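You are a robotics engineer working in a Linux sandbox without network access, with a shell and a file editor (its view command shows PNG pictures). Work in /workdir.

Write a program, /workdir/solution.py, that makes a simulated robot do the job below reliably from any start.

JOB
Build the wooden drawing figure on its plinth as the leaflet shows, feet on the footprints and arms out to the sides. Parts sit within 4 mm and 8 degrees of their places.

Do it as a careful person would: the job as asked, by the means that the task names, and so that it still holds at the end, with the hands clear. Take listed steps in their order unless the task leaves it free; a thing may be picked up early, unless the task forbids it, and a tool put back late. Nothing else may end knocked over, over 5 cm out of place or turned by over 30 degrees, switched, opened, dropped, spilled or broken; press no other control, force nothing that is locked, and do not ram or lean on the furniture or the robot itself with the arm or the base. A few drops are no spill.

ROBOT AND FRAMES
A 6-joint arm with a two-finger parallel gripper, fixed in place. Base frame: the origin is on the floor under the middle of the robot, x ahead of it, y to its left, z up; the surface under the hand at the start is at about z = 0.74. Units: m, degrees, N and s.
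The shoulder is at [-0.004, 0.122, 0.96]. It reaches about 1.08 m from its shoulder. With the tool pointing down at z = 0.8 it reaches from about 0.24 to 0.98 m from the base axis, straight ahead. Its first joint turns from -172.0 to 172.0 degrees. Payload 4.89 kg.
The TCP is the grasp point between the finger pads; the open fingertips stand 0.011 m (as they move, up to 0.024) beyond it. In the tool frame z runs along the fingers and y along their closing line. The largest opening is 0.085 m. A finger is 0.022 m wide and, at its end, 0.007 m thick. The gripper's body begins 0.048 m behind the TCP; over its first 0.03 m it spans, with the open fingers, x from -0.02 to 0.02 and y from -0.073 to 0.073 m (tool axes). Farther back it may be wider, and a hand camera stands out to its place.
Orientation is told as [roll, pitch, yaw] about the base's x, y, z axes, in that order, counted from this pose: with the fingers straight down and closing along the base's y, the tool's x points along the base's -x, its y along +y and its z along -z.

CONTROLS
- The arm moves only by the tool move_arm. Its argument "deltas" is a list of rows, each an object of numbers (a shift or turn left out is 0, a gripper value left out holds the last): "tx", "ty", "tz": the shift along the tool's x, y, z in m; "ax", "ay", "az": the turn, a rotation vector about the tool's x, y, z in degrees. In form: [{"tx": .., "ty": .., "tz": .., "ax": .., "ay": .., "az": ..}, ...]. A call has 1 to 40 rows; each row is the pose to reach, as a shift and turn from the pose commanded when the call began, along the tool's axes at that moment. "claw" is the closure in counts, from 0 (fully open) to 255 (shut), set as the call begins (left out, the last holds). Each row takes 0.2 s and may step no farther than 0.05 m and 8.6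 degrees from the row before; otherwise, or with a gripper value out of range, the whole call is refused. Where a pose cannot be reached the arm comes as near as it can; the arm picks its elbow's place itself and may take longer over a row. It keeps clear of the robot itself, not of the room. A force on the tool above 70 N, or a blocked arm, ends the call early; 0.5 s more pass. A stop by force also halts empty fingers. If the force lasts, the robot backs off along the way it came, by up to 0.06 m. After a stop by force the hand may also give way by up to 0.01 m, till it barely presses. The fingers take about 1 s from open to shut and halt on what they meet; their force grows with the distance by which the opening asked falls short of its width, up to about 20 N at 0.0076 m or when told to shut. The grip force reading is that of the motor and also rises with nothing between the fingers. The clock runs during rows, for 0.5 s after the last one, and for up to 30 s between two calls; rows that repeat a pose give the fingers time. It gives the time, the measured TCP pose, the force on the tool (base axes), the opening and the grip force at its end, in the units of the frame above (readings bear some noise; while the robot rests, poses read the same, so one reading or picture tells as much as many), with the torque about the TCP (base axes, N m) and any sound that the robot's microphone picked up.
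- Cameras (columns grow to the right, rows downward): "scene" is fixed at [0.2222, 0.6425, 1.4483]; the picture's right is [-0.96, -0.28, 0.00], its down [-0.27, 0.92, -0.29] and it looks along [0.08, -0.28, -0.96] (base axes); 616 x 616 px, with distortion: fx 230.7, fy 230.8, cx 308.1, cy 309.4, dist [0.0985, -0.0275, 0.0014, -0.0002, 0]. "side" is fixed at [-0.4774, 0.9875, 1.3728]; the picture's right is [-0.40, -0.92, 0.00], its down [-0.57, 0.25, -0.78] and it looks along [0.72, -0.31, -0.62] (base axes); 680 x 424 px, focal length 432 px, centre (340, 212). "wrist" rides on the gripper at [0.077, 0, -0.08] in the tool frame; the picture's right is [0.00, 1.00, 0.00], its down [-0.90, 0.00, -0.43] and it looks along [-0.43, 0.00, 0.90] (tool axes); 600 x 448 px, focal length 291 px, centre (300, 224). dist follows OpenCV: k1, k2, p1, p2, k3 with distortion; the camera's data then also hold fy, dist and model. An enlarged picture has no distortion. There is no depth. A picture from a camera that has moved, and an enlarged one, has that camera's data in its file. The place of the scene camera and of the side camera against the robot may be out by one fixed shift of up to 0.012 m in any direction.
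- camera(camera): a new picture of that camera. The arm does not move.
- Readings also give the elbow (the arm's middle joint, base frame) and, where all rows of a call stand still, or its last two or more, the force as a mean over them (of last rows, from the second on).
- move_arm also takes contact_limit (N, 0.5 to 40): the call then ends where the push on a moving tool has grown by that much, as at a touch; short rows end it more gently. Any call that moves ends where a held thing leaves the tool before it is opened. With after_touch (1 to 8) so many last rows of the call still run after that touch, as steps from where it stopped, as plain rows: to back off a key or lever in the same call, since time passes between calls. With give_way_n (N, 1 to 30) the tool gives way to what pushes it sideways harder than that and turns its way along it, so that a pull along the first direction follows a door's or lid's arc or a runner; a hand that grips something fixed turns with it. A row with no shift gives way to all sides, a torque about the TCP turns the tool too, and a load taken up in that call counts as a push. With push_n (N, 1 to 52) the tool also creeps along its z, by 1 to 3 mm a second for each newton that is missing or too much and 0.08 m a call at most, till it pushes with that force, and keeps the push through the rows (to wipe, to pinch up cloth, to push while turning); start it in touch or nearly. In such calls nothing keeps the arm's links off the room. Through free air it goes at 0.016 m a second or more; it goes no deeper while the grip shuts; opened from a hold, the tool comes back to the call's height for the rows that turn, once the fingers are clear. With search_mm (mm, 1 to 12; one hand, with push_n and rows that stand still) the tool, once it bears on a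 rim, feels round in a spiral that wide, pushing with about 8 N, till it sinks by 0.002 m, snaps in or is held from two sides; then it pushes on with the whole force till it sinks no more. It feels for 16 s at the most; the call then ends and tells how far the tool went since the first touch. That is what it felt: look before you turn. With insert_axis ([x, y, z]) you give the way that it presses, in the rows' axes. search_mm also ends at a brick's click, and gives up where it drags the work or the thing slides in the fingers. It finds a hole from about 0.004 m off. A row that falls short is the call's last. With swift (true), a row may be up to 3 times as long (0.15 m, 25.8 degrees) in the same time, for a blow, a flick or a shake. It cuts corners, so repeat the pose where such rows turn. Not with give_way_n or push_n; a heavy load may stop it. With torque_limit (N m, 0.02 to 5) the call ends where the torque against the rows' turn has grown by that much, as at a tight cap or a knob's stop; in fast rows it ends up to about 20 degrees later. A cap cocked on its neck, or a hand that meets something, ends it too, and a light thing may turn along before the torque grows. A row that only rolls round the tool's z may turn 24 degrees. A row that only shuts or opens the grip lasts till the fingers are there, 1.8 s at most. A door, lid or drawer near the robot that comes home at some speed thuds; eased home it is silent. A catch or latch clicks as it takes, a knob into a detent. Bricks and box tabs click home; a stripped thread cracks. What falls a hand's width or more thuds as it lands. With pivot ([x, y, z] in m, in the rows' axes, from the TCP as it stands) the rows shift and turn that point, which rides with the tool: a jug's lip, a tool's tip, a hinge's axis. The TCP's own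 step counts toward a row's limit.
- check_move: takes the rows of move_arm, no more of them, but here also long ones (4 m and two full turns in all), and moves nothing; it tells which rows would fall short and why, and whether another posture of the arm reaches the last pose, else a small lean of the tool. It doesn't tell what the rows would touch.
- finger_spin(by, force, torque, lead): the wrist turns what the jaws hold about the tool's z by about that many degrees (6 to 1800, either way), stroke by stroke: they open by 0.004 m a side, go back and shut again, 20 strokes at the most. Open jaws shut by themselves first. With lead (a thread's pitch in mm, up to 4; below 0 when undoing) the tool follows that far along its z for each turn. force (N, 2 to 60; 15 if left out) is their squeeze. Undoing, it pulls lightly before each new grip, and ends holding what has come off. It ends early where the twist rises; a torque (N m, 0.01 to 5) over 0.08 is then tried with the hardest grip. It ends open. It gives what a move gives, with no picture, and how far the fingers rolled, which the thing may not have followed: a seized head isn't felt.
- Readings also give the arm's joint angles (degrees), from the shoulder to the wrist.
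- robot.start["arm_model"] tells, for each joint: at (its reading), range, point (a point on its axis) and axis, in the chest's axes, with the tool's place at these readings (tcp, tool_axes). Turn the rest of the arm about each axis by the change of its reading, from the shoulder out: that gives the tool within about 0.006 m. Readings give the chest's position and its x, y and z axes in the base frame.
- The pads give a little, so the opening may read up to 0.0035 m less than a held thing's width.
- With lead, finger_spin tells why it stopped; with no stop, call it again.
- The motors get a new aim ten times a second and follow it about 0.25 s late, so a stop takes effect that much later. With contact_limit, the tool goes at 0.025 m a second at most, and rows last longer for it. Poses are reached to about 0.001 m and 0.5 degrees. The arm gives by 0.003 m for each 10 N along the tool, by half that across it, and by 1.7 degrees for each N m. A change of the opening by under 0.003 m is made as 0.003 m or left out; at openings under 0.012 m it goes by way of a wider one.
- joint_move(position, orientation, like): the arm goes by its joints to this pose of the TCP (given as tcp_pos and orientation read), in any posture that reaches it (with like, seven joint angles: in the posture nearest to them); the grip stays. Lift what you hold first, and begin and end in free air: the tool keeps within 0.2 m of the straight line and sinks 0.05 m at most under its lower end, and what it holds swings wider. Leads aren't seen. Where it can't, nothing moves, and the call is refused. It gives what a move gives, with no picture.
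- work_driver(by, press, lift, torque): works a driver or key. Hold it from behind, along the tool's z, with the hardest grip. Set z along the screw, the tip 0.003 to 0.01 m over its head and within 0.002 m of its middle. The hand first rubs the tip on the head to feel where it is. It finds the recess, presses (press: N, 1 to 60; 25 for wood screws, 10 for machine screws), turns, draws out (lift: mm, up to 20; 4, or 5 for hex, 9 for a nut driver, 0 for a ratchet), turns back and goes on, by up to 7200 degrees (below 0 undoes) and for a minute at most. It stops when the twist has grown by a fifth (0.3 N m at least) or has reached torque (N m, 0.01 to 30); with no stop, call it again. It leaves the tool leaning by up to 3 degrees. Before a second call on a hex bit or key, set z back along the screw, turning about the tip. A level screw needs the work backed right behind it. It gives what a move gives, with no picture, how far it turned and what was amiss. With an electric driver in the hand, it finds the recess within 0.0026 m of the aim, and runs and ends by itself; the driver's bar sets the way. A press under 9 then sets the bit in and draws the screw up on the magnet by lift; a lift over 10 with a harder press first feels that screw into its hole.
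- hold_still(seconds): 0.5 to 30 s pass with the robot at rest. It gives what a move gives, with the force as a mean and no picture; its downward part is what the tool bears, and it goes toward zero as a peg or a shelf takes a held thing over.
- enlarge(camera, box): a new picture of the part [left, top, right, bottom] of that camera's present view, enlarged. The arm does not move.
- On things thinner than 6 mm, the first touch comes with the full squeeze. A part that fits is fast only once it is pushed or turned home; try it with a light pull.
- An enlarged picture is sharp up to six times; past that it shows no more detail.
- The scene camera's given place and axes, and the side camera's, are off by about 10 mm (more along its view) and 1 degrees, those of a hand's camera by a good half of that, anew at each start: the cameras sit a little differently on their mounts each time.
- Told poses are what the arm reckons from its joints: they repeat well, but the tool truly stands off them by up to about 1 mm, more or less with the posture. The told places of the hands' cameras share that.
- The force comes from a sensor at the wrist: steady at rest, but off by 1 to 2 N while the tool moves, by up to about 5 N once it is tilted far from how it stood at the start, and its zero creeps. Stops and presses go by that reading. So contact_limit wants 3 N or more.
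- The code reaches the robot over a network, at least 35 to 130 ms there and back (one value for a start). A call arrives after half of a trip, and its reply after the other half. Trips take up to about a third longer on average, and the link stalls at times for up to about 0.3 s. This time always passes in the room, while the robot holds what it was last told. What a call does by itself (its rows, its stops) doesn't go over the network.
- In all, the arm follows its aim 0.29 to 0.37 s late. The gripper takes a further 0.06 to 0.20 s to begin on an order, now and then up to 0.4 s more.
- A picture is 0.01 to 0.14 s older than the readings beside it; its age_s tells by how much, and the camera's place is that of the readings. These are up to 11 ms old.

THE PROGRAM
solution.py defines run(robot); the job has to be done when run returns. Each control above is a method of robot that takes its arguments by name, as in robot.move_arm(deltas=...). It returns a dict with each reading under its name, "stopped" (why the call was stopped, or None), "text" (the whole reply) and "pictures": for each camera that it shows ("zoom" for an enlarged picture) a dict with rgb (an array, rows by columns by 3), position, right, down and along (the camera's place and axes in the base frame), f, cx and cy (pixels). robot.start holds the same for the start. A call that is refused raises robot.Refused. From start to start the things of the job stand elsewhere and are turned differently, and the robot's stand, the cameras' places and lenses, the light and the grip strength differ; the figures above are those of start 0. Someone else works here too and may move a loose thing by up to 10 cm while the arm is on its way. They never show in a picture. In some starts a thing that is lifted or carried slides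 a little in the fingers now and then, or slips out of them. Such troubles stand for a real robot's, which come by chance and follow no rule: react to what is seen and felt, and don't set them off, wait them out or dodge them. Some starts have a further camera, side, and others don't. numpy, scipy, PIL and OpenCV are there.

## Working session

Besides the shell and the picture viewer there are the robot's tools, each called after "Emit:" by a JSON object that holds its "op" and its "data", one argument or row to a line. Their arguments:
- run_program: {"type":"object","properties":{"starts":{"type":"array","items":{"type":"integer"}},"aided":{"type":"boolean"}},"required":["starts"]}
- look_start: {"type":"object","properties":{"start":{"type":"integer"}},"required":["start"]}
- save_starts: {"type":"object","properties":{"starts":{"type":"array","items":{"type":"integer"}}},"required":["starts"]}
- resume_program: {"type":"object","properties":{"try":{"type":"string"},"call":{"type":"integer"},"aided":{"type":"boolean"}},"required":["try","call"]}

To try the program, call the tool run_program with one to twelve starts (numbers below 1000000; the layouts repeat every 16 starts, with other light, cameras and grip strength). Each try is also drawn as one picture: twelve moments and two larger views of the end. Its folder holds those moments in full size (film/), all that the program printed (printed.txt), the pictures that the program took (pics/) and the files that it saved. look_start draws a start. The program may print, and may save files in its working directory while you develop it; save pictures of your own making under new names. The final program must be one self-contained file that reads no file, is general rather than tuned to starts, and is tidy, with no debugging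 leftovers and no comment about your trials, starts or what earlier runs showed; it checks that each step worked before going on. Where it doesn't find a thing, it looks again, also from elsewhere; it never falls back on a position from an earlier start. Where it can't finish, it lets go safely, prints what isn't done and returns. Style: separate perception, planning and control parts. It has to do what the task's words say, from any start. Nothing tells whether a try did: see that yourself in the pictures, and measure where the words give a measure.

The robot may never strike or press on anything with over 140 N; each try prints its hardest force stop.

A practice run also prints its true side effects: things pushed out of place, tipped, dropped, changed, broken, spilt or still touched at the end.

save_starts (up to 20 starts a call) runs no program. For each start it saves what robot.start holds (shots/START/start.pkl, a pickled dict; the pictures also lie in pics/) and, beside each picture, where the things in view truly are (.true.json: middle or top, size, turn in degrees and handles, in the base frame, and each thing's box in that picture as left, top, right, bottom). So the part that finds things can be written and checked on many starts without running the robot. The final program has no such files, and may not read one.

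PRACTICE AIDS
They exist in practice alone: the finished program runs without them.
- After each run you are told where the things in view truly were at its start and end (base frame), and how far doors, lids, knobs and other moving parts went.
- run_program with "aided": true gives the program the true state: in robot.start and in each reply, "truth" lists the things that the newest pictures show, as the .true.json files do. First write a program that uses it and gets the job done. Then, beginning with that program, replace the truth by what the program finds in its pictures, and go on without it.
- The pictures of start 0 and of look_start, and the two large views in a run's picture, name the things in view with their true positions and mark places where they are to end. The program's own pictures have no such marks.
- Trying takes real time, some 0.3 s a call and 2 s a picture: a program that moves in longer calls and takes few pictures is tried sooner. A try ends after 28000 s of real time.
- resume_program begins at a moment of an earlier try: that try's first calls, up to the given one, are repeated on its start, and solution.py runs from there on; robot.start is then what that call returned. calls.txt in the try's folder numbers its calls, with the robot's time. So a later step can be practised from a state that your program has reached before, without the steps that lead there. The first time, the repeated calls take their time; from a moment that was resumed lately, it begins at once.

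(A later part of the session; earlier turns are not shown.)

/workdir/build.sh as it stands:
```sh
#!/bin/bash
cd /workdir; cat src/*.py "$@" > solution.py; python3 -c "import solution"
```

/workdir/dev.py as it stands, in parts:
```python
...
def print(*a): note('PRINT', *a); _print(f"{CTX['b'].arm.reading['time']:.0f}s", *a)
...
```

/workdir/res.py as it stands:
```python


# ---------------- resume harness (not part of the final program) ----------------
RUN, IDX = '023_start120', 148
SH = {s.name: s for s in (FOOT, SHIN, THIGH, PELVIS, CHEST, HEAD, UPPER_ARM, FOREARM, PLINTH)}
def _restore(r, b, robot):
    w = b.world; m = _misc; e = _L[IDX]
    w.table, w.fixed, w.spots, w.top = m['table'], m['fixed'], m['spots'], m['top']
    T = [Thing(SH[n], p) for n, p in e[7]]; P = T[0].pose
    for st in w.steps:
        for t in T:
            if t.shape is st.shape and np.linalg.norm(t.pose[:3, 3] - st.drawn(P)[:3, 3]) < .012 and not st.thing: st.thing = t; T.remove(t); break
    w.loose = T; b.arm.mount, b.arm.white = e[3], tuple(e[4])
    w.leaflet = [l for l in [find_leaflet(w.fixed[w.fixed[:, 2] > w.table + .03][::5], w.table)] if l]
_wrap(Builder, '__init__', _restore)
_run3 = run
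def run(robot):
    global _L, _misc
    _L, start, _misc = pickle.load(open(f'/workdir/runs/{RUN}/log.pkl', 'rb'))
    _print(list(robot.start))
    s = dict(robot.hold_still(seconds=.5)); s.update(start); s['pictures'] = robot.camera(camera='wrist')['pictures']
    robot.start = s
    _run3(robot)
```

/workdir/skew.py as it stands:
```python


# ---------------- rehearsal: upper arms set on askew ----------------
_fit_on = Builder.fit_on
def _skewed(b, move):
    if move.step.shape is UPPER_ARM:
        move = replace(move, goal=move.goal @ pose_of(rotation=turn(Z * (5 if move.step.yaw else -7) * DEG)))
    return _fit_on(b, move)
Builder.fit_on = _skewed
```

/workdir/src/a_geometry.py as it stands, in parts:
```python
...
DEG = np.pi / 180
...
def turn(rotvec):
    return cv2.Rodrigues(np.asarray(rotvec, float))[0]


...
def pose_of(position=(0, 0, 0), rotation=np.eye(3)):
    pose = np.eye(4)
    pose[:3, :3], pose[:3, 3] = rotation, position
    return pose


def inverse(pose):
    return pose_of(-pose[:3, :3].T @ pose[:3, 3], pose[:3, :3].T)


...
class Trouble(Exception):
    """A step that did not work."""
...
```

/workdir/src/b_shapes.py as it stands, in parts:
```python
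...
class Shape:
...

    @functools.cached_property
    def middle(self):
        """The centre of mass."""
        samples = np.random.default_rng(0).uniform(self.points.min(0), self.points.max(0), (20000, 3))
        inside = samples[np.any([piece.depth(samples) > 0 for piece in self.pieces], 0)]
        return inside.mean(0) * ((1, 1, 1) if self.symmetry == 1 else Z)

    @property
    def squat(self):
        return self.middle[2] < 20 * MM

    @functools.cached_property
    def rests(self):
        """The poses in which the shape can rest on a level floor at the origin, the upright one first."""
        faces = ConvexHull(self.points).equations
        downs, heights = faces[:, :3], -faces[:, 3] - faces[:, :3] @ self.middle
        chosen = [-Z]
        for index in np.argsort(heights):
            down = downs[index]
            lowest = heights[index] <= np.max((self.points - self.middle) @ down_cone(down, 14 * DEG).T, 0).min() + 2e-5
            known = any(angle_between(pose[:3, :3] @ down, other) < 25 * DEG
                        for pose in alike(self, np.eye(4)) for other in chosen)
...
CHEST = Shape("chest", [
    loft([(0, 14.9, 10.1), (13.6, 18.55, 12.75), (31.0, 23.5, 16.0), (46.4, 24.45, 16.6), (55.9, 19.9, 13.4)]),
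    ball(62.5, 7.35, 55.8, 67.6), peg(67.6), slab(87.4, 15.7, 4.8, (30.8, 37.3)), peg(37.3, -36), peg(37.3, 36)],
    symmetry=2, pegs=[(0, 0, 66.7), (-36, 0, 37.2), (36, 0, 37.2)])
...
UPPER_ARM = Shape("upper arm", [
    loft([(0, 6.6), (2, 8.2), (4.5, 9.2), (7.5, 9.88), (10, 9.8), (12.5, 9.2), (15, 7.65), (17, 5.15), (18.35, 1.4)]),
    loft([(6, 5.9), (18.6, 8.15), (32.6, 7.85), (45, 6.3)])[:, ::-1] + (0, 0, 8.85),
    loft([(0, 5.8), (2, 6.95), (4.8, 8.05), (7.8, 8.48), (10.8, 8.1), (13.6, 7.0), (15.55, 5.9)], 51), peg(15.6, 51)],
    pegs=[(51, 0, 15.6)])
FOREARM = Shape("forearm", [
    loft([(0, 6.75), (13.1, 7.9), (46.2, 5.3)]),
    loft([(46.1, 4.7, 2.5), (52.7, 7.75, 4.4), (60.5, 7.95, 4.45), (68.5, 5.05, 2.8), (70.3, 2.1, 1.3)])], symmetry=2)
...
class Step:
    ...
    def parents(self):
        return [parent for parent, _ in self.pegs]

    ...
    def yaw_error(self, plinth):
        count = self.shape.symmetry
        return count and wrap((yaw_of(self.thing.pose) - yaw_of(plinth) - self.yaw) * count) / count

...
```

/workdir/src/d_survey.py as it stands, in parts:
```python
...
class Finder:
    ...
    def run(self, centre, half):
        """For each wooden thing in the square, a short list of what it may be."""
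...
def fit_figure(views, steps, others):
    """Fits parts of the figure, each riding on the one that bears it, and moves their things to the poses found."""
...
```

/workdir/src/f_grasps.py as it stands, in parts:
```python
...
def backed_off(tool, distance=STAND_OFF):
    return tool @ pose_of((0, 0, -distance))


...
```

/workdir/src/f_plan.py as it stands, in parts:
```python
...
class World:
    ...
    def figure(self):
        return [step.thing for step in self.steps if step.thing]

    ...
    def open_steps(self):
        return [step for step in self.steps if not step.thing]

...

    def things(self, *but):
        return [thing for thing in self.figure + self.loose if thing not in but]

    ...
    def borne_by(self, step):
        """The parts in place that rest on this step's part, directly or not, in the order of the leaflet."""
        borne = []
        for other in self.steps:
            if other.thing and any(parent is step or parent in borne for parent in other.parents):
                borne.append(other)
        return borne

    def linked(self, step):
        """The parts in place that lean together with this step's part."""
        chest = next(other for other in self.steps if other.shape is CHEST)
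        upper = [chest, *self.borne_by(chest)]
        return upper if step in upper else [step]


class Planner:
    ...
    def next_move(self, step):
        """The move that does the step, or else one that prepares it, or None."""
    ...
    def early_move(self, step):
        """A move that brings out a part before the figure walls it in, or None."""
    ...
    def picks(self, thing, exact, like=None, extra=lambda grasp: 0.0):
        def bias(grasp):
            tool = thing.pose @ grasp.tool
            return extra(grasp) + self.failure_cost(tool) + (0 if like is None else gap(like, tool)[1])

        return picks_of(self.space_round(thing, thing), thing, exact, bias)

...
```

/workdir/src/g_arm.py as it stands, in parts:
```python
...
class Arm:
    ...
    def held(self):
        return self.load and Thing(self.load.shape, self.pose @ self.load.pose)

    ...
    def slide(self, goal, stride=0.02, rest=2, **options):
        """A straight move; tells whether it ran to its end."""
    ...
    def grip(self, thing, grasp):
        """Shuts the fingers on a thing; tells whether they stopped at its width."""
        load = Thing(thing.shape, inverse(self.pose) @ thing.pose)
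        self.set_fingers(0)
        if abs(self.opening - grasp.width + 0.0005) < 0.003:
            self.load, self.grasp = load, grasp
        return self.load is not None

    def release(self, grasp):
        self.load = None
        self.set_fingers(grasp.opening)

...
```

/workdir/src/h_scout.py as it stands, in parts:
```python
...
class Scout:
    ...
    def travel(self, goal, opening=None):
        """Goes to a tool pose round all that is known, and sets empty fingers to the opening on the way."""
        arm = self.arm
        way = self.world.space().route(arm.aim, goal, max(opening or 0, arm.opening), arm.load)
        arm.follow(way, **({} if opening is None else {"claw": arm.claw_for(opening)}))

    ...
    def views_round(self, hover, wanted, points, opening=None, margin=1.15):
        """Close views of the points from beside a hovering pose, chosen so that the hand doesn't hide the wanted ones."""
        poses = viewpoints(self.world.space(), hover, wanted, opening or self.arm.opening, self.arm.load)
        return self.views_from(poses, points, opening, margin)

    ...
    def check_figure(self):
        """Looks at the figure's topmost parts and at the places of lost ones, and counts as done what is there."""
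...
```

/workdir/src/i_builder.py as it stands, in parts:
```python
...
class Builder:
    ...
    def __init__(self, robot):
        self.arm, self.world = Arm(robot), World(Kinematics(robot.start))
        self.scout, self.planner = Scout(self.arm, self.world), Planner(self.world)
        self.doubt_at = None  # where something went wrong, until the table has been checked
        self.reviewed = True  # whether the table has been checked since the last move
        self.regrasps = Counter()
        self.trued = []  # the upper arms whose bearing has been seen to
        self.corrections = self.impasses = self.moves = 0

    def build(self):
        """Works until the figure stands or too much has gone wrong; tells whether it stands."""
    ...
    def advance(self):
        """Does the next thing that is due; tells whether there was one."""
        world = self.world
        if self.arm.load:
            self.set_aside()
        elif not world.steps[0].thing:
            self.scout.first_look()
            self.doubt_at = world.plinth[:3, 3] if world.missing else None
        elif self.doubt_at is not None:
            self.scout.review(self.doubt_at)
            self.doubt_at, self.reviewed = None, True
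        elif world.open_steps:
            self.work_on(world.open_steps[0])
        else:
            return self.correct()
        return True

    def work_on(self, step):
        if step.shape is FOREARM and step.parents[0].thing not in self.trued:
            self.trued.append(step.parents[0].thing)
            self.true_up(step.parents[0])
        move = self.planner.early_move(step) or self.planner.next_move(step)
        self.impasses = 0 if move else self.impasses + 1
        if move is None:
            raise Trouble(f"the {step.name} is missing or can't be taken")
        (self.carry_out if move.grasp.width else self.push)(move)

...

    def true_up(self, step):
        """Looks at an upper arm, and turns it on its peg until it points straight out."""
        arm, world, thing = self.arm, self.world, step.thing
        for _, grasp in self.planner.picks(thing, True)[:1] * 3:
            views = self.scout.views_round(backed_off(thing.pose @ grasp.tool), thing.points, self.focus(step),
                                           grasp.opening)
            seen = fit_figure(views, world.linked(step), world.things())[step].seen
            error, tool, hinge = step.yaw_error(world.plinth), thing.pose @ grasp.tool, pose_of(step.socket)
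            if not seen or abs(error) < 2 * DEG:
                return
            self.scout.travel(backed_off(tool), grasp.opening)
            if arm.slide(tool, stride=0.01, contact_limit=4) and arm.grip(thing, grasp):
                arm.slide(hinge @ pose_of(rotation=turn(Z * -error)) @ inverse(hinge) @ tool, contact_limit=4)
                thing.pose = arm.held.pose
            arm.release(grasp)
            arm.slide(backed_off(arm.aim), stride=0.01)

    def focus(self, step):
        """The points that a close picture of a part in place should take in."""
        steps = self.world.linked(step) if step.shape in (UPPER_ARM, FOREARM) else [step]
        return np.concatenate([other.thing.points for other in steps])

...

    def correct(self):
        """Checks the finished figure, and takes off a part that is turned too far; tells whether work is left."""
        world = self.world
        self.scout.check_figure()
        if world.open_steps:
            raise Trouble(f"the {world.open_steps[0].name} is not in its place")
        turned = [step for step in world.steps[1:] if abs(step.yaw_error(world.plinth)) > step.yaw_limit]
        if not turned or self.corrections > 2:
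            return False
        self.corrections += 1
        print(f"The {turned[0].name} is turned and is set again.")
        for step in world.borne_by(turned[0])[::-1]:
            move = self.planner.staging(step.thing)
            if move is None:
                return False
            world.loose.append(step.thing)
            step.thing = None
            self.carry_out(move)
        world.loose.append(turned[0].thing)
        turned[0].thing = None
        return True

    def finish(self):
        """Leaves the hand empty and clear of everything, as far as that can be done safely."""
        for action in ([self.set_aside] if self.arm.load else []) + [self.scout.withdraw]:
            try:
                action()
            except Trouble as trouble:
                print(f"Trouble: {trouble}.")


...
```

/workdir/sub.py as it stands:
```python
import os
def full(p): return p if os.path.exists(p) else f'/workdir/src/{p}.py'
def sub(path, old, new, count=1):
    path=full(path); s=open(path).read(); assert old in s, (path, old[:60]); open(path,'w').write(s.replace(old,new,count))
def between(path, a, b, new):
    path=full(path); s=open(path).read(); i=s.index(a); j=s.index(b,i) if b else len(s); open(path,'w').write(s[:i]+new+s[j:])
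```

View /workdir/v/a.png

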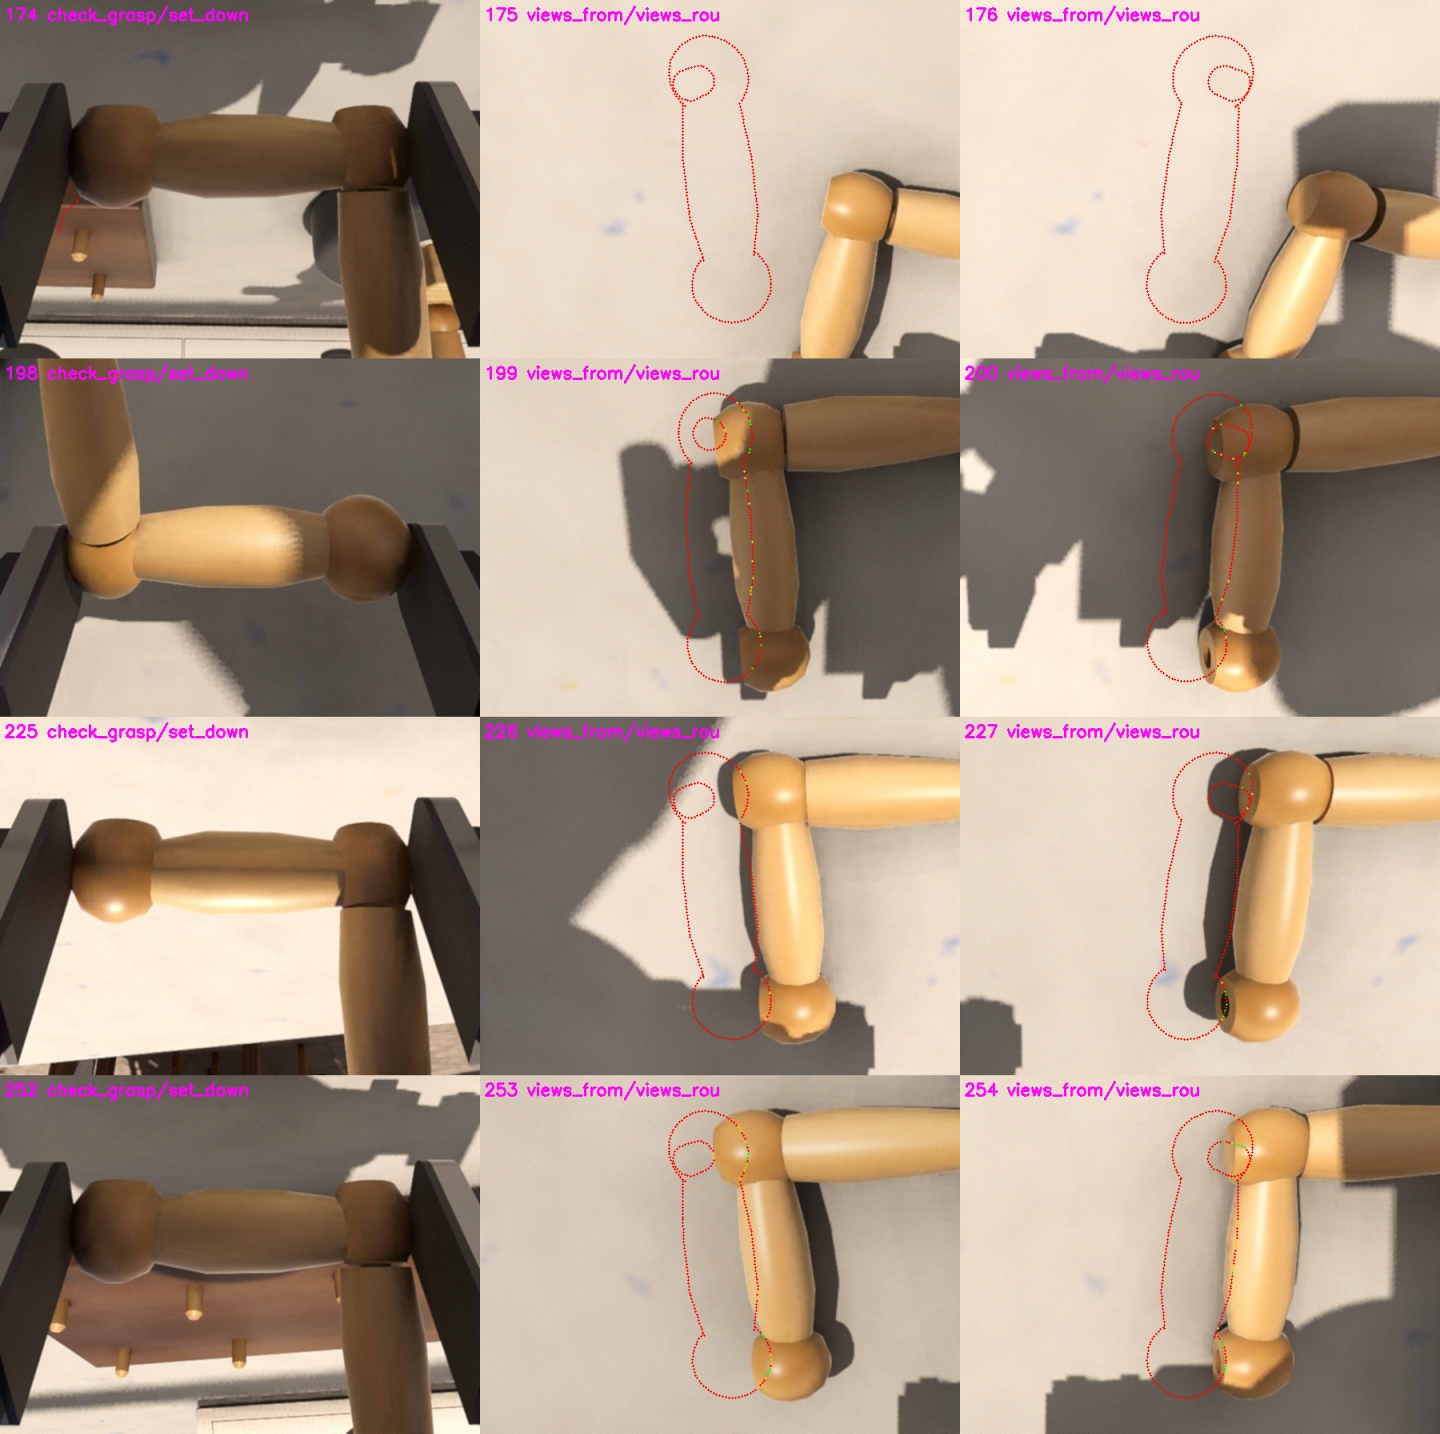

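View /workdir/v/b.png

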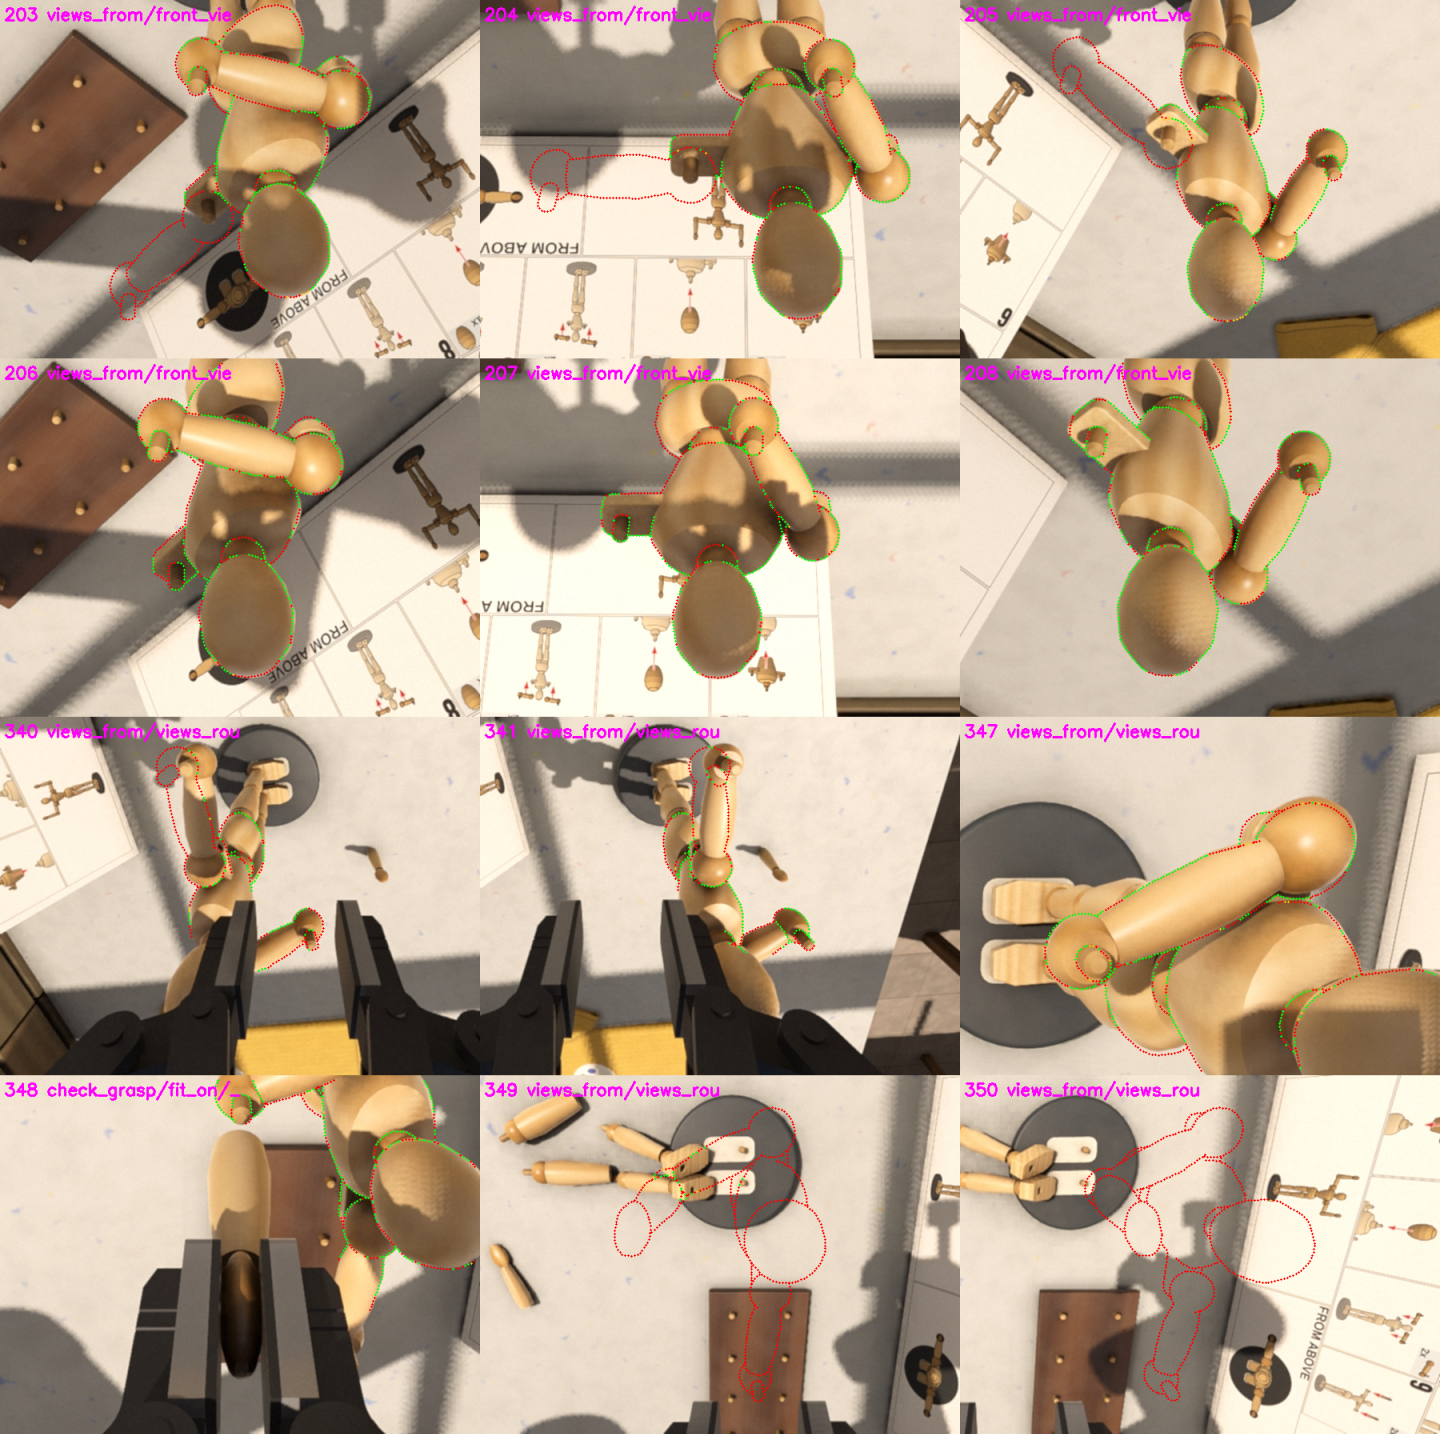

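```bash
cd /workdir && cp -r src old/v24 && cat > q.py <<'E'
from sub import *
sub('b_shapes','''    @property
    def yaw_limit(self):
        return (4 if self.shape in (CHEST, UPPER_ARM) else 8) * DEG
''','''    def straight(self, plinth):
        """Whether the part points the right way, the more exactly the farther out it carries others."""
        return abs(self.yaw_error(plinth)) < {UPPER_ARM: 2.5, CHEST: 4}.get(self.shape, 6.5) * DEG
''')
sub('i_builder','''        self.trued = []  # the upper arms whose bearing has been seen to
        self.corrections = self.impasses = self.moves = 0
''','''        self.trued = []  # the parts in place whose bearing has been seen to
        self.impasses = self.moves = 0
''')
sub('i_builder','''            self.doubt_at, self.reviewed = None, True
        elif world.open_steps:
            self.work_on(world.open_steps[0])
        else:
            return self.correct()
        return True

    def work_on(self, step):
        if step.shape is FOREARM and step.parents[0].thing not in self.trued:
            self.trued.append(step.parents[0].thing)
            self.true_up(step.parents[0])
        move = self.planner.early_move(step) or self.planner.next_move(step)
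        self.impasses = 0 if move else self.impasses + 1
        if move is None:
            raise Trouble(f"the {step.name} is missing or can't be taken")
''','''            self.doubt_at, self.reviewed, self.trued = None, True, []
        elif world.open_steps:
            self.work_on(world.open_steps[0])
        else:
            self.confirm()
            return False
        return True

    def work_on(self, step):
        self.impasses += 1
        for parent in step.parents:
            self.true_up(parent)
            if abs(parent.yaw_error(self.world.plinth)) > 15 * DEG:
                raise Trouble(f"the {parent.name} is turned too far to build on")
        move = self.planner.early_move(step) or self.planner.next_move(step)
        if move is None:
            raise Trouble(f"the {step.name} is missing or can't be taken")
        self.impasses = 0
''')
between('i_builder','    def true_up(self, step):','    def focus(self','''    def true_up(self, step):
        """Turns a topmost part on its peg until it points the right way. An upper arm is looked at in any case."""
        arm, world, thing = self.arm, self.world, step.thing
        if thing in self.trued or world.borne_by(step) or (step.straight(world.plinth) and step.shape is not UPPER_ARM):
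            return
        self.trued.append(thing)
        for _, grasp in self.planner.picks(thing, True)[:1] * 3:
            views = self.scout.views_round(backed_off(thing.pose @ grasp.tool), thing.points, self.focus(step),
                                           grasp.opening)
            if not fit_figure(views, world.linked(step), world.things())[step].seen or step.straight(world.plinth):
                return
            tool, hinge = thing.pose @ grasp.tool, pose_of(step.socket)
            correction = hinge @ pose_of(rotation=turn(Z * -step.yaw_error(world.plinth))) @ inverse(hinge)
            self.scout.travel(backed_off(tool), grasp.opening)
            if arm.slide(tool, stride=0.01, contact_limit=4) and arm.grip(thing, grasp):
                arm.slide(correction @ tool, contact_limit=4)
                thing.pose = arm.held.pose
            arm.release(grasp)
            arm.slide(backed_off(arm.aim), stride=0.01)

''')
between('i_builder','    def correct(self):','    def finish(self','''    def confirm(self):
        """Checks the finished figure."""
        self.scout.check_figure()
        for step in self.world.steps[1:]:
            if not step.thing:
                raise Trouble(f"the {step.name} is not in its place")
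            self.true_up(step)

''')
between('i_builder','def run(robot):',None,'''def run(robot):
    builder = Builder(robot)
    confirmed = builder.build()
    builder.finish()
    faults = builder.world.faults or ([] if confirmed else ["the last check"])
    print("Not done: " + ", ".join(faults) if faults else "The figure is built.")
''')
sub('f_plan','''    def things(self, *but):''','''    @property
    def faults(self):
        """What is still wrong with the figure, in words."""
        return [f"{step.name} (turned)" if step.thing else step.name for step in self.steps
                if not step.thing or abs(step.yaw_error(self.plinth)) > 8 * DEG]

    def things(self, *but):''')
E
python3 q.py; grep -n "yaw_limit\|on_figure" src/*.py; cat src/d_survey.py | sed -n 230,356p
```

```text
src/f_plan.py:113:        on_figure = thing.middle[2] > self.world.table + 0.09
src/f_plan.py:114:        return self.world.space(*but) if on_figure or self.daring else self.world.wary_space(*but)

def rests_like(thing, table):
    """All the ways that a part could rest on the patch that the thing covers."""
    def patch(other):
        local = other.points @ lengthwise(thing)
        return lengthwise(thing) @ (*(local.min(0) + local.max(0))[:2] / 2, max(local[:, 2].min(), table))

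    for rest, half in itertools.product(thing.shape.rests, (0, np.pi)):
        rotation = lengthwise(thing) @ turn(Z * half) @ lengthwise(Thing(thing.shape, rest)).T
        other = Thing(thing.shape, pose_of(Z * table, rotation) @ rest)
        yield Thing(thing.shape, shifted(other.pose, patch(thing) - patch(other)))


def fit_loose(views, thing, others, doubt=1.0):
    """Fits a part that stands or lies by itself."""
    frame = pose_of(thing.middle, lengthwise(thing))
    shaped = thing.shape.symmetry > 0
    turns = (0.005, 0.005, 0.15 * shaped) if thing.upright else (0.25 * shaped, 0.12, 0.15)
    return fit(views, thing, np.r_[3 * MM, 3 * MM, 1.5 * MM, turns] * doubt, frame, others)


def overlap(views, thing, others):
    """From 0 to 1: how well the thing's silhouettes cover the wood that is seen there, and nothing else."""
    both, either = 0.0, 1e-9
    for view in views:
        wood, counts = woodness(view.tones(0.7)), 1 - view.silhouette([*others, *view.screens])
        inside = view.silhouette([thing])
        near = cv2.distanceTransform(1 - inside, cv2.DIST_L2, 3) * view.pixel_size(thing.middle) < 5 * MM
        both += np.sum(counts * wood * inside)
        either += np.sum(counts * near * np.maximum(wood, inside))
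    return both / either


def showing(view, thing, others):
    """The share of the thing's surface that lies in the picture and that nothing else covers."""
    points = apply(thing.pose, thing.shape.skin(8 * MM))
    front = [other for other in others if other is not thing and (
        other.shape.name == "leaflet" or view.local(other.middle)[2] < view.local(thing.middle)[2])]
    return in_sight(view, points[None], front).mean()


def telling_views(views, thing, others):
    """Three views that show a thing well, from sides as different as may be."""
    sights = [(showing(view, thing, others), unit(thing.middle - view.pose[:3, 3]), view) for view in views]
    sights, chosen, ways = [sight for sight in sights if sight[0] > 0.4], [], [-Z]
    while sights and len(chosen) < 3:
        best = max(sights, key=lambda sight: sight[0] ** 2 * min(0.7, *(angle_between(sight[1], way) for way in ways)))
        sights = [sight for sight in sights if sight is not best]
        chosen.append(best[2])
        ways.append(best[1])
    return chosen


def still_there(views, thing, others):
    """Whether wide views agree with a loose part's pose, or don't show its place."""
    views = [view for view in views if showing(view, thing, others) > 0.7]
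    return len(views) < 2 or overlap(views, thing, others) > 0.5


def identify(views, guesses, others, table):
    """For each shape among the guesses, its merit from 0 to 1 and the thing that fits the pictures best."""
    best = {}
    for guess in guesses:
        body = fit_loose(views, guess, others)
        thing = Thing(guess.shape, body.pose)
        sunk = max(table - 2 * MM - thing.points[:, 2].min(), 0)
        merit = body.support * overlap(views, thing, others) * np.exp(-(sunk / (4 * MM)) ** 2)
        best[guess.shape] = max(best.get(guess.shape, (-1, None)), (merit, thing), key=lambda pair: pair[0])
    return best


def share_out(sightings, shapes):
    """Gives each of the shapes to at most one of the things sighted, so that they fit best as a whole."""
    merits = np.array([[sighting.get(shape, (0,))[0] for shape in shapes] for sighting in sightings])
    pairs = zip(*linear_sum_assignment(-merits)) if sightings else ()
    return [sightings[row][shapes[column]][1] for row, column in pairs
            if merits[row, column] > max(0.3, 0.8 * max(merit for merit, _ in sightings[row].values()))]


def stray_wood(view, things, point):
    """Whether the picture shows wood near a point of the table that none of the things accounts for."""
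    size = view.pixel_size(point)
    known = cv2.distanceTransform(1 - view.silhouette([*things, *view.screens]), cv2.DIST_L2, 3) * size < 6 * MM
    stray = ndimage.binary_opening((woodness(view.tones(1)) > 0.7) & ~known, iterations=int(4.5 * MM / size) + 1)
    rays = view.rays(np.argwhere(stray)[:, ::-1])
    hits = view.pose[:3, 3] + rays * ((point[2] - view.pose[2, 3]) / np.minimum(rays[:, 2:], -0.01))
    return np.sum(np.linalg.norm(hits - point, axis=1) < 0.09) * size ** 2 > 200 * MM ** 2


def fit_held(view, load):
    """The held part's pose in the tool frame, and whether it hangs as it was taken but for its height.

    One picture tells little about distance, so only slides along the fingers and turns between them are weighed.
    """
    views, pads, spin = [view.from_tool()], pose_of(Z * 0.015), 0.05 * (load.shape.symmetry > 0)
    taken = fit(views, load, [0.3 * MM, 0.7 * MM, 0.4 * MM, 0.025, 0.007, spin], pads)
    slides = [pose_of(Z * shift * MM, turn(Y * angle * DEG)) for shift in (-3, 0, 3, 6, 10) for angle in range(-15, 16, 5)]
    rolls = [pose_of(rotation=turn(X * angle * DEG)) for angle in (-14, -7, 7, 14)]
    rivals = [fit(views, Thing(load.shape, pads @ motion @ inverse(pads) @ load.pose),
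                  [0.3 * MM, 0.7 * MM, 1.5 * MM, 0.03, 0.04, spin], pads) for motion in slides + rolls]
    gains = [(rival.support - taken.support) * taken.length - np.dot(gap(rival.pose, taken.pose), (0.2, 0.012))
             for rival in rivals]
    slid = rivals[np.argmax(gains)]
    shift, tilt = view.tool[:3, :3] @ (slid.pose - taken.pose)[:3, 3], angle_between(slid.pose[:3, 2], taken.pose[:3, 2])
    if max(gains) < 6 * MM or (np.linalg.norm(shift) < 1.5 * MM and tilt < 2.5 * DEG):
        return taken, taken.support > 0.5
    return slid, slid.support > 0.75 and np.linalg.norm(shift[:2]) < 1.2 * MM and abs(shift[2]) < 8 * MM and tilt < 2.5 * DEG


def fit_figure(views, steps, others):
    """Fits parts of the figure, each riding on the one that bears it, and moves their things to the poses found."""
    bodies = {}
    for step in steps:
        parent, spin = bodies.get(step.parents[0]) if step.pegs else None, 0.05 * (step.shape.symmetry > 0)
        if step.pegs:
            error = step.socket - step.thing.pose[:3, 3]
            step.thing.pose = shifted(step.thing.pose, error if parent else error * Z)
        shift = (0.5, 0.5, 0.4) if parent else (1.5, 1.5, 0.8)
        bodies[step] = Body(step.thing, np.r_[np.array(shift) * MM, step.play, step.play, spin], parent=parent)
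    Fitter(views, list(bodies.values()), [thing for thing in others if all(thing is not s.thing for s in steps)]).run()
    for step, body in bodies.items():
        if body.length < 0.02 or not body.seen:
            body.state = np.zeros(6)
        step.thing.pose = body.pose
    return bodies
```

```bash
cd /workdir && sed -i 's/(5 if move.step.yaw else -7)/(4 if move.step.yaw else -5)/' skew.py && cat >> skew.py <<'E'
_fit_on2 = Builder.fit_on
def _skewed2(b, move):
    if move.step.shape is FOREARM and move.step.name.startswith('left'):
        move = replace(move, goal=move.goal @ pose_of(rotation=turn(Z * 14 * DEG)))
    return _fit_on2(b, move)
Builder.fit_on = _skewed2
E
./build.sh dev.py res.py skew.py
```

```text
(no output)
```

Emit:
{"op": "resume_program", "data": {
  "try": "023_start120",
  "call": 309
}}

```text
start 120: the program ran to its end; ended at 786 s after 132 calls; force stops 0; side effects: none; picture: runs/025_start120/film.png
truly, at the start (base frame, m): wooden foot middle [0.613, 0.681, 0.757], turned 5.0 degrees; wooden foot middle [0.788, 0.486, 0.757], turned 164.0 degrees; wooden shin middle [0.748, 0.344, 0.775], turned -89.0 degrees; wooden shin middle [0.478, 0.49, 0.775], turned -129.0 degrees; wooden thigh middle [0.77, 0.248, 0.779], turned -141.0 degrees; wooden thigh middle [0.652, 0.083, 0.779], turned 38.0 degrees; wooden pelvis middle [0.536, 0.351, 0.767], turned 63.0 degrees; wooden chest middle [0.398, 0.623, 0.779], turned -166.0 degrees; wooden head middle [0.679, 0.255, 0.772], turned 130.0 degrees; wooden upper arm middle [0.464, 0.423, 0.753], turned 15.0 degrees; wooden upper arm middle [0.591, 0.606, 0.753], turned 41.0 degrees; wooden forearm middle [0.635, 0.199, 0.787], turned -92.0 degrees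; wooden forearm middle [0.693, 0.143, 0.787], turned -92.0 degrees; peg board middle [0.666, 0.224, 0.751], turned -92.0 degrees
truly, at the end (base frame, m): wooden foot middle [0.643, 0.475, 0.777], turned -91.0 degrees; wooden foot middle [0.643, 0.445, 0.777], turned -89.0 degrees; wooden shin middle [0.653, 0.445, 0.818], turned -89.0 degrees; wooden shin middle [0.652, 0.475, 0.818], turned -130.0 degrees; wooden thigh middle [0.652, 0.475, 0.882], turned -5.0 degrees; wooden thigh middle [0.653, 0.445, 0.882], turned -81.0 degrees; wooden pelvis middle [0.653, 0.459, 0.938], turned 91.0 degrees; wooden chest middle [0.653, 0.459, 0.993], turned 92.0 degrees; wooden head middle [0.653, 0.46, 1.042], turned -63.0 degrees; wooden upper arm middle [0.651, 0.521, 1.002], turned 92.0 degrees; wooden upper arm middle [0.654, 0.398, 1.002], turned -91.0 degrees; wooden forearm middle [0.653, 0.367, 1.036], turned 104.0 degrees; wooden forearm middle [0.649, 0.551, 1.036], turned -87.0 degrees
['stopped', 'text', 'time', 'tcp_pos', 'orientation', 'contact_force', 'ft_torque', 'opening', 'grasp_force', 'joint angles', 'elbow', 'chest position', 'chest axes', '5.18 times; it has an f, cx and cy of its own', 'pictures', 'arm_model']
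786s The figure is built.
```

```bash
cd /workdir && grep -v "ident\|held\|locate" runs/025_start120/notes.txt | grep -v "fig.*\(head\|pelvis\)" | cut -c1-200 | sed -n 1,200p
```

```text
[528|0] ===== right upper arm [0.46 0.42 0.75] cost 0.55 lean 0 -> 0 w 0.016100000000000003 to [0.65 0.5  0.99]
[546|3]   grip True 0.016 0.0161 F [ 0.03 -0.23  1.37]
[570|5]   fig [3, 4] chest state [ 0.03  0.92 -0.07] off [-0.37 -0.17  0.56] rv [ 0.52  0.   -0.71] 0.79 372
[577|6]   INSERT err [0.19 0.51 0.14] dF tool [-0.1  -0.1  -0.53]
[577|6]   release F [-0.02  0.05  0.93]
[584|8]   fig [6, 7] chest state [ 0.02 -0.13  0.09] off [-0.24 -0.15  0.72] rv [-0.34 -4.01  0.1 ] 0.72 216
[584|8]   fig [6, 7] right upper arm state [ 0.13 -0.46  0.29] off [ 2.32 -0.14 -1.58] rv [-0.84  8.84  4.4 ] 0.68 425
[584|8] ===== left upper arm [0.59 0.61 0.75] cost 3.39 lean 10 -> 14 w 0.016100000000000003 to [0.65 0.43 0.99]
[603|12]   grip True 0.016 0.0161 F [-0.87  0.19  0.55]
[617|14]   fig [12, 13] chest state [-0.26 -0.03  0.16] off [-0.22 -0.41  0.79] rv [-0.   -4.72 -0.32] 0.92 367
[617|14]   fig [12, 13] right upper arm state [0. 0. 0.] off [ 3.16  0.2  -2.3 ] rv [-1.13  9.56  3.97] 0.0 0
[623|15]   INSERT err [-0.13  0.1   0.33] dF tool [ 0.18  0.08 -0.18]
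[623|15]   release F [ 0.01 -0.77  0.55]
[630|17]   fig [15, 16] chest state [-0.13  0.33 -0.46] off [-0.55 -0.54  0.17] rv [-0.77  0.08 -0.6 ] 0.77 256
[630|17]   fig [15, 16] right upper arm state [0. 0. 0.] off [ 0.49 -0.34  0.22] rv [-0.53  4.73  3.67] 0.0 0
[630|17]   fig [15, 16] left upper arm state [ 0.09 -0.19 -0.07] off [-0.31 -0.33  0.03] rv [-0.64  4.93 -5.4 ] 0.77 368
[636|19]   fig [17, 18] chest state [ 0.51 -0.58 -0.3 ] off [ 0.04 -0.02  0.33] rv [ 0.44  0.92 -0.98] 0.83 202
[636|19]   fig [17, 18] right upper arm state [0.16 0.04 0.1 ] off [-0.6  -0.45  1.01] rv [-0.51  6.1   4.3 ] 0.74 419
[636|19]   fig [17, 18] left upper arm state [-0.02 -0.03  0.02] off [ 0.65 -0.94 -0.24] rv [ 0.91  4.79 -3.22] 0.93 58
[642|19]   grip True 0.0155 0.0161 F [0.11 0.03 0.66]
[644|19]   release F [-0.04 -0.02  0.93]
[651|21]   fig [19, 20] chest state [0.02 0.25 0.14] off [-0.21 -0.    0.77] rv [ 0.4   0.83 -1.01] 0.9 206
[651|21]   fig [19, 20] right upper arm state [ 0.21 -0.24 -0.03] off [-0.58 -0.57  1.26] rv [ 0.69  5.99 -0.3 ] 0.72 420
[651|21]   fig [19, 20] left upper arm state [0. 0. 0.] off [ 0.31 -0.9   0.25] rv [ 0.87  4.7  -3.25] 0.0 0
[651|21] ===== right forearm [0.69 0.14 0.78] cost 1.42 lean 10 -> 4 w 0.009000000000000001 to [0.65 0.55 1.  ]
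[672|25]   grip True 0.0084 0.009 F [0.06 0.01 0.45]
[687|27]   fig [25, 26] chest state [ 0.04 -0.52 -0.62] off [0.31 0.03 0.01] rv [-0.14  0.48 -0.42] 0.82 183
[687|27]   fig [25, 26] right upper arm state [-0.07 -0.09  0.12] off [-0.71 -0.32  0.43] rv [ 1.26  5.6  -0.41] 0.82 409
[687|27]   fig [25, 26] left upper arm state [0. 0. 0.] off [ 0.62 -0.13 -0.29] rv [ 0.31  4.34 -2.67] 0.0 0
[693|28]   INSERT err [ 0.33 -0.36  0.07] dF tool [ 0.32  0.1  -0.17]
[693|28]   release F [0.2  0.17 0.45]
[701|30]   fig [28, 29] chest state [-0.12 -0.57 -0.82] off [ 0.88 -0.09 -0.19] rv [-0.22 -0.12 -0.4 ] 0.79 271
[701|30]   fig [28, 29] right upper arm state [ 0.03 -0.37  0.13] off [-1.17 -0.33 -0.13] rv [ 1.36  6.52 -0.35] 0.64 308
[701|30]   fig [28, 29] left upper arm state [0. 0. 0.] off [ 0.8  -0.21 -0.12] rv [ 0.25  3.74 -2.66] 0.0 0
[701|30]   fig [28, 29] right forearm state [ 0.08  0.05 -0.41] off [-0.31  1.03 -6.45] rv [-0.32 -6.69 -0.79] 0.75 212
[706|32]   fig [30, 31] chest state [-0.37  0.45 -1.2 ] off [ 0.43 -0.46 -0.57] rv [-0.49 -0.69 -0.68] 0.88 268
[706|32]   fig [30, 31] right upper arm state [0. 0. 0.] off [ 0.01 -0.28 -1.01] rv [ 1.65  7.09 -0.61] 0.0 0
[706|32]   fig [30, 31] left upper arm state [-0.18  0.26  0.06] off [-0.29 -0.74 -0.08] rv [-1.39  4.87 -5.23] 0.71 388
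[706|32]   fig [30, 31] right forearm state [0. 0. 0.] off [-1.54  1.2  -7.44] rv [-0.61 -7.27 -1.05] 0.0 0
[713|32]   grip True 0.0155 0.0161 F [ 0.07 -0.26  0.39]
[715|32]   release F [ 0.29 -0.37  0.28]
[722|34]   fig [32, 33] chest state [ 0.64  0.48 -0.59] off [-0.05  0.18  0.05] rv [-0.1  -0.63  1.9 ] 0.89 276
[722|34]   fig [32, 33] right upper arm state [0. 0. 0.] off [ 0.44  0.95 -0.35] rv [1.11 7.06 1.94] 0.0 0
[722|34]   fig [32, 33] left upper arm state [-0.04  0.28  0.01] off [-0.76  1.38  0.45] rv [-0.92  4.63 -0.98] 0.69 391
[722|34]   fig [32, 33] right forearm state [0. 0. 0.] off [-1.95 -2.46 -6.72] rv [-0.07 -7.21  1.5 ] 0.0 0
[722|34] ===== left forearm [0.64 0.2  0.78] cost 0.12 lean 0 -> 4 w 0.009000000000000001 to [0.65 0.37 1.  ]
[740|38]   grip True 0.0084 0.009 F [-0.1  -0.07  0.95]
[756|40]   fig [38, 39] chest state [ 0.11 -0.36  0.07] off [0.31 0.29 0.71] rv [-0.   -0.08  1.82] 0.92 168
[756|40]   fig [38, 39] right upper arm state [0. 0. 0.] off [-0.28  0.85  0.65] rv [1.02 6.51 1.86] 0.0 0
[756|40]   fig [38, 39] left upper arm state [-0.03  0.34  0.24] off [-0.09  1.41  1.  ] rv [-1.32  5.18 -1.13] 0.75 419
[756|40]   fig [38, 39] right forearm state [0. 0. 0.] off [-1.14 -2.31 -5.21] rv [ 0.02 -6.66  1.42] 0.0 0
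[762|41]   INSERT err [-0.48 -0.43  0.08] dF tool [-0.01  0.27  0.23]
[762|41]   release F [ 0.11 -0.07  0.49]
[769|43]   fig [41, 42] chest state [-0.55  0.18 -0.44] off [ 0.13 -0.26  0.19] rv [-0.31 -0.15  3.02] 0.7 349
[769|43]   fig [41, 42] right upper arm state [-0.09 -0.3   0.02] off [-0.38  2.04  0.13] rv [0.72 6.08 2.  ] 0.81 129
[769|43]   fig [41, 42] left upper arm state [-0.28 -0.   -0.05] off [-0.02  1.55  0.23] rv [-1.92  6.2  -2.19] 0.63 296
[769|43]   fig [41, 42] right forearm state [-0.   -0.11 -0.01] off [-0.85 -3.69 -5.36] rv [-1.06 -6.21  1.65] 0.72 219
[769|43]   fig [41, 42] left forearm state [ 0.43 -0.48 -0.18] off [ 1.83  0.41 -5.54] rv [-0.51  7.13  0.38] 0.64 226
[781|46]   fig [43, 44, 45] chest state [ 0.38 -0.1  -0.99] off [ 0.22  0.12 -0.36] rv [-0.05  0.04  1.99] 0.77 628
[781|46]   fig [43, 44, 45] right upper arm state [ 0.22 -0.25  0.14] off [-0.53  0.88 -0.2 ] rv [-1.72  5.8   1.99] 0.81 458
[781|46]   fig [43, 44, 45] left upper arm state [ 0.19  0.05 -0.23] off [ 0.18  1.59 -0.62] rv [-0.07  4.85 -1.19] 0.63 460
[781|46]   fig [43, 44, 45] right forearm state [-0.35 -0.19 -0.22] off [-0.56 -3.41 -5.7 ] rv [ 0.9  -6.19 -3.02] 0.73 370
[781|46]   fig [43, 44, 45] left forearm state [-0.42 -0.36 -0.18] off [ 1.68  0.13 -5.17] rv [0.27 7.44 2.  ] 0.61 361
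[786|46] PRINT The figure is built.
[786|46] RSS 369 cpu 34
```

```bash
cd /workdir && grep -h "===== .* forearm" runs/02[1-3]*/notes.txt | grep -v stage | awk '{for(i=1;i<=NF;i++) if($i=="w") print $(i+1)}' | sort | uniq -c; ./build.sh dev.py
```

```text
     35 0.009000000000000001
```

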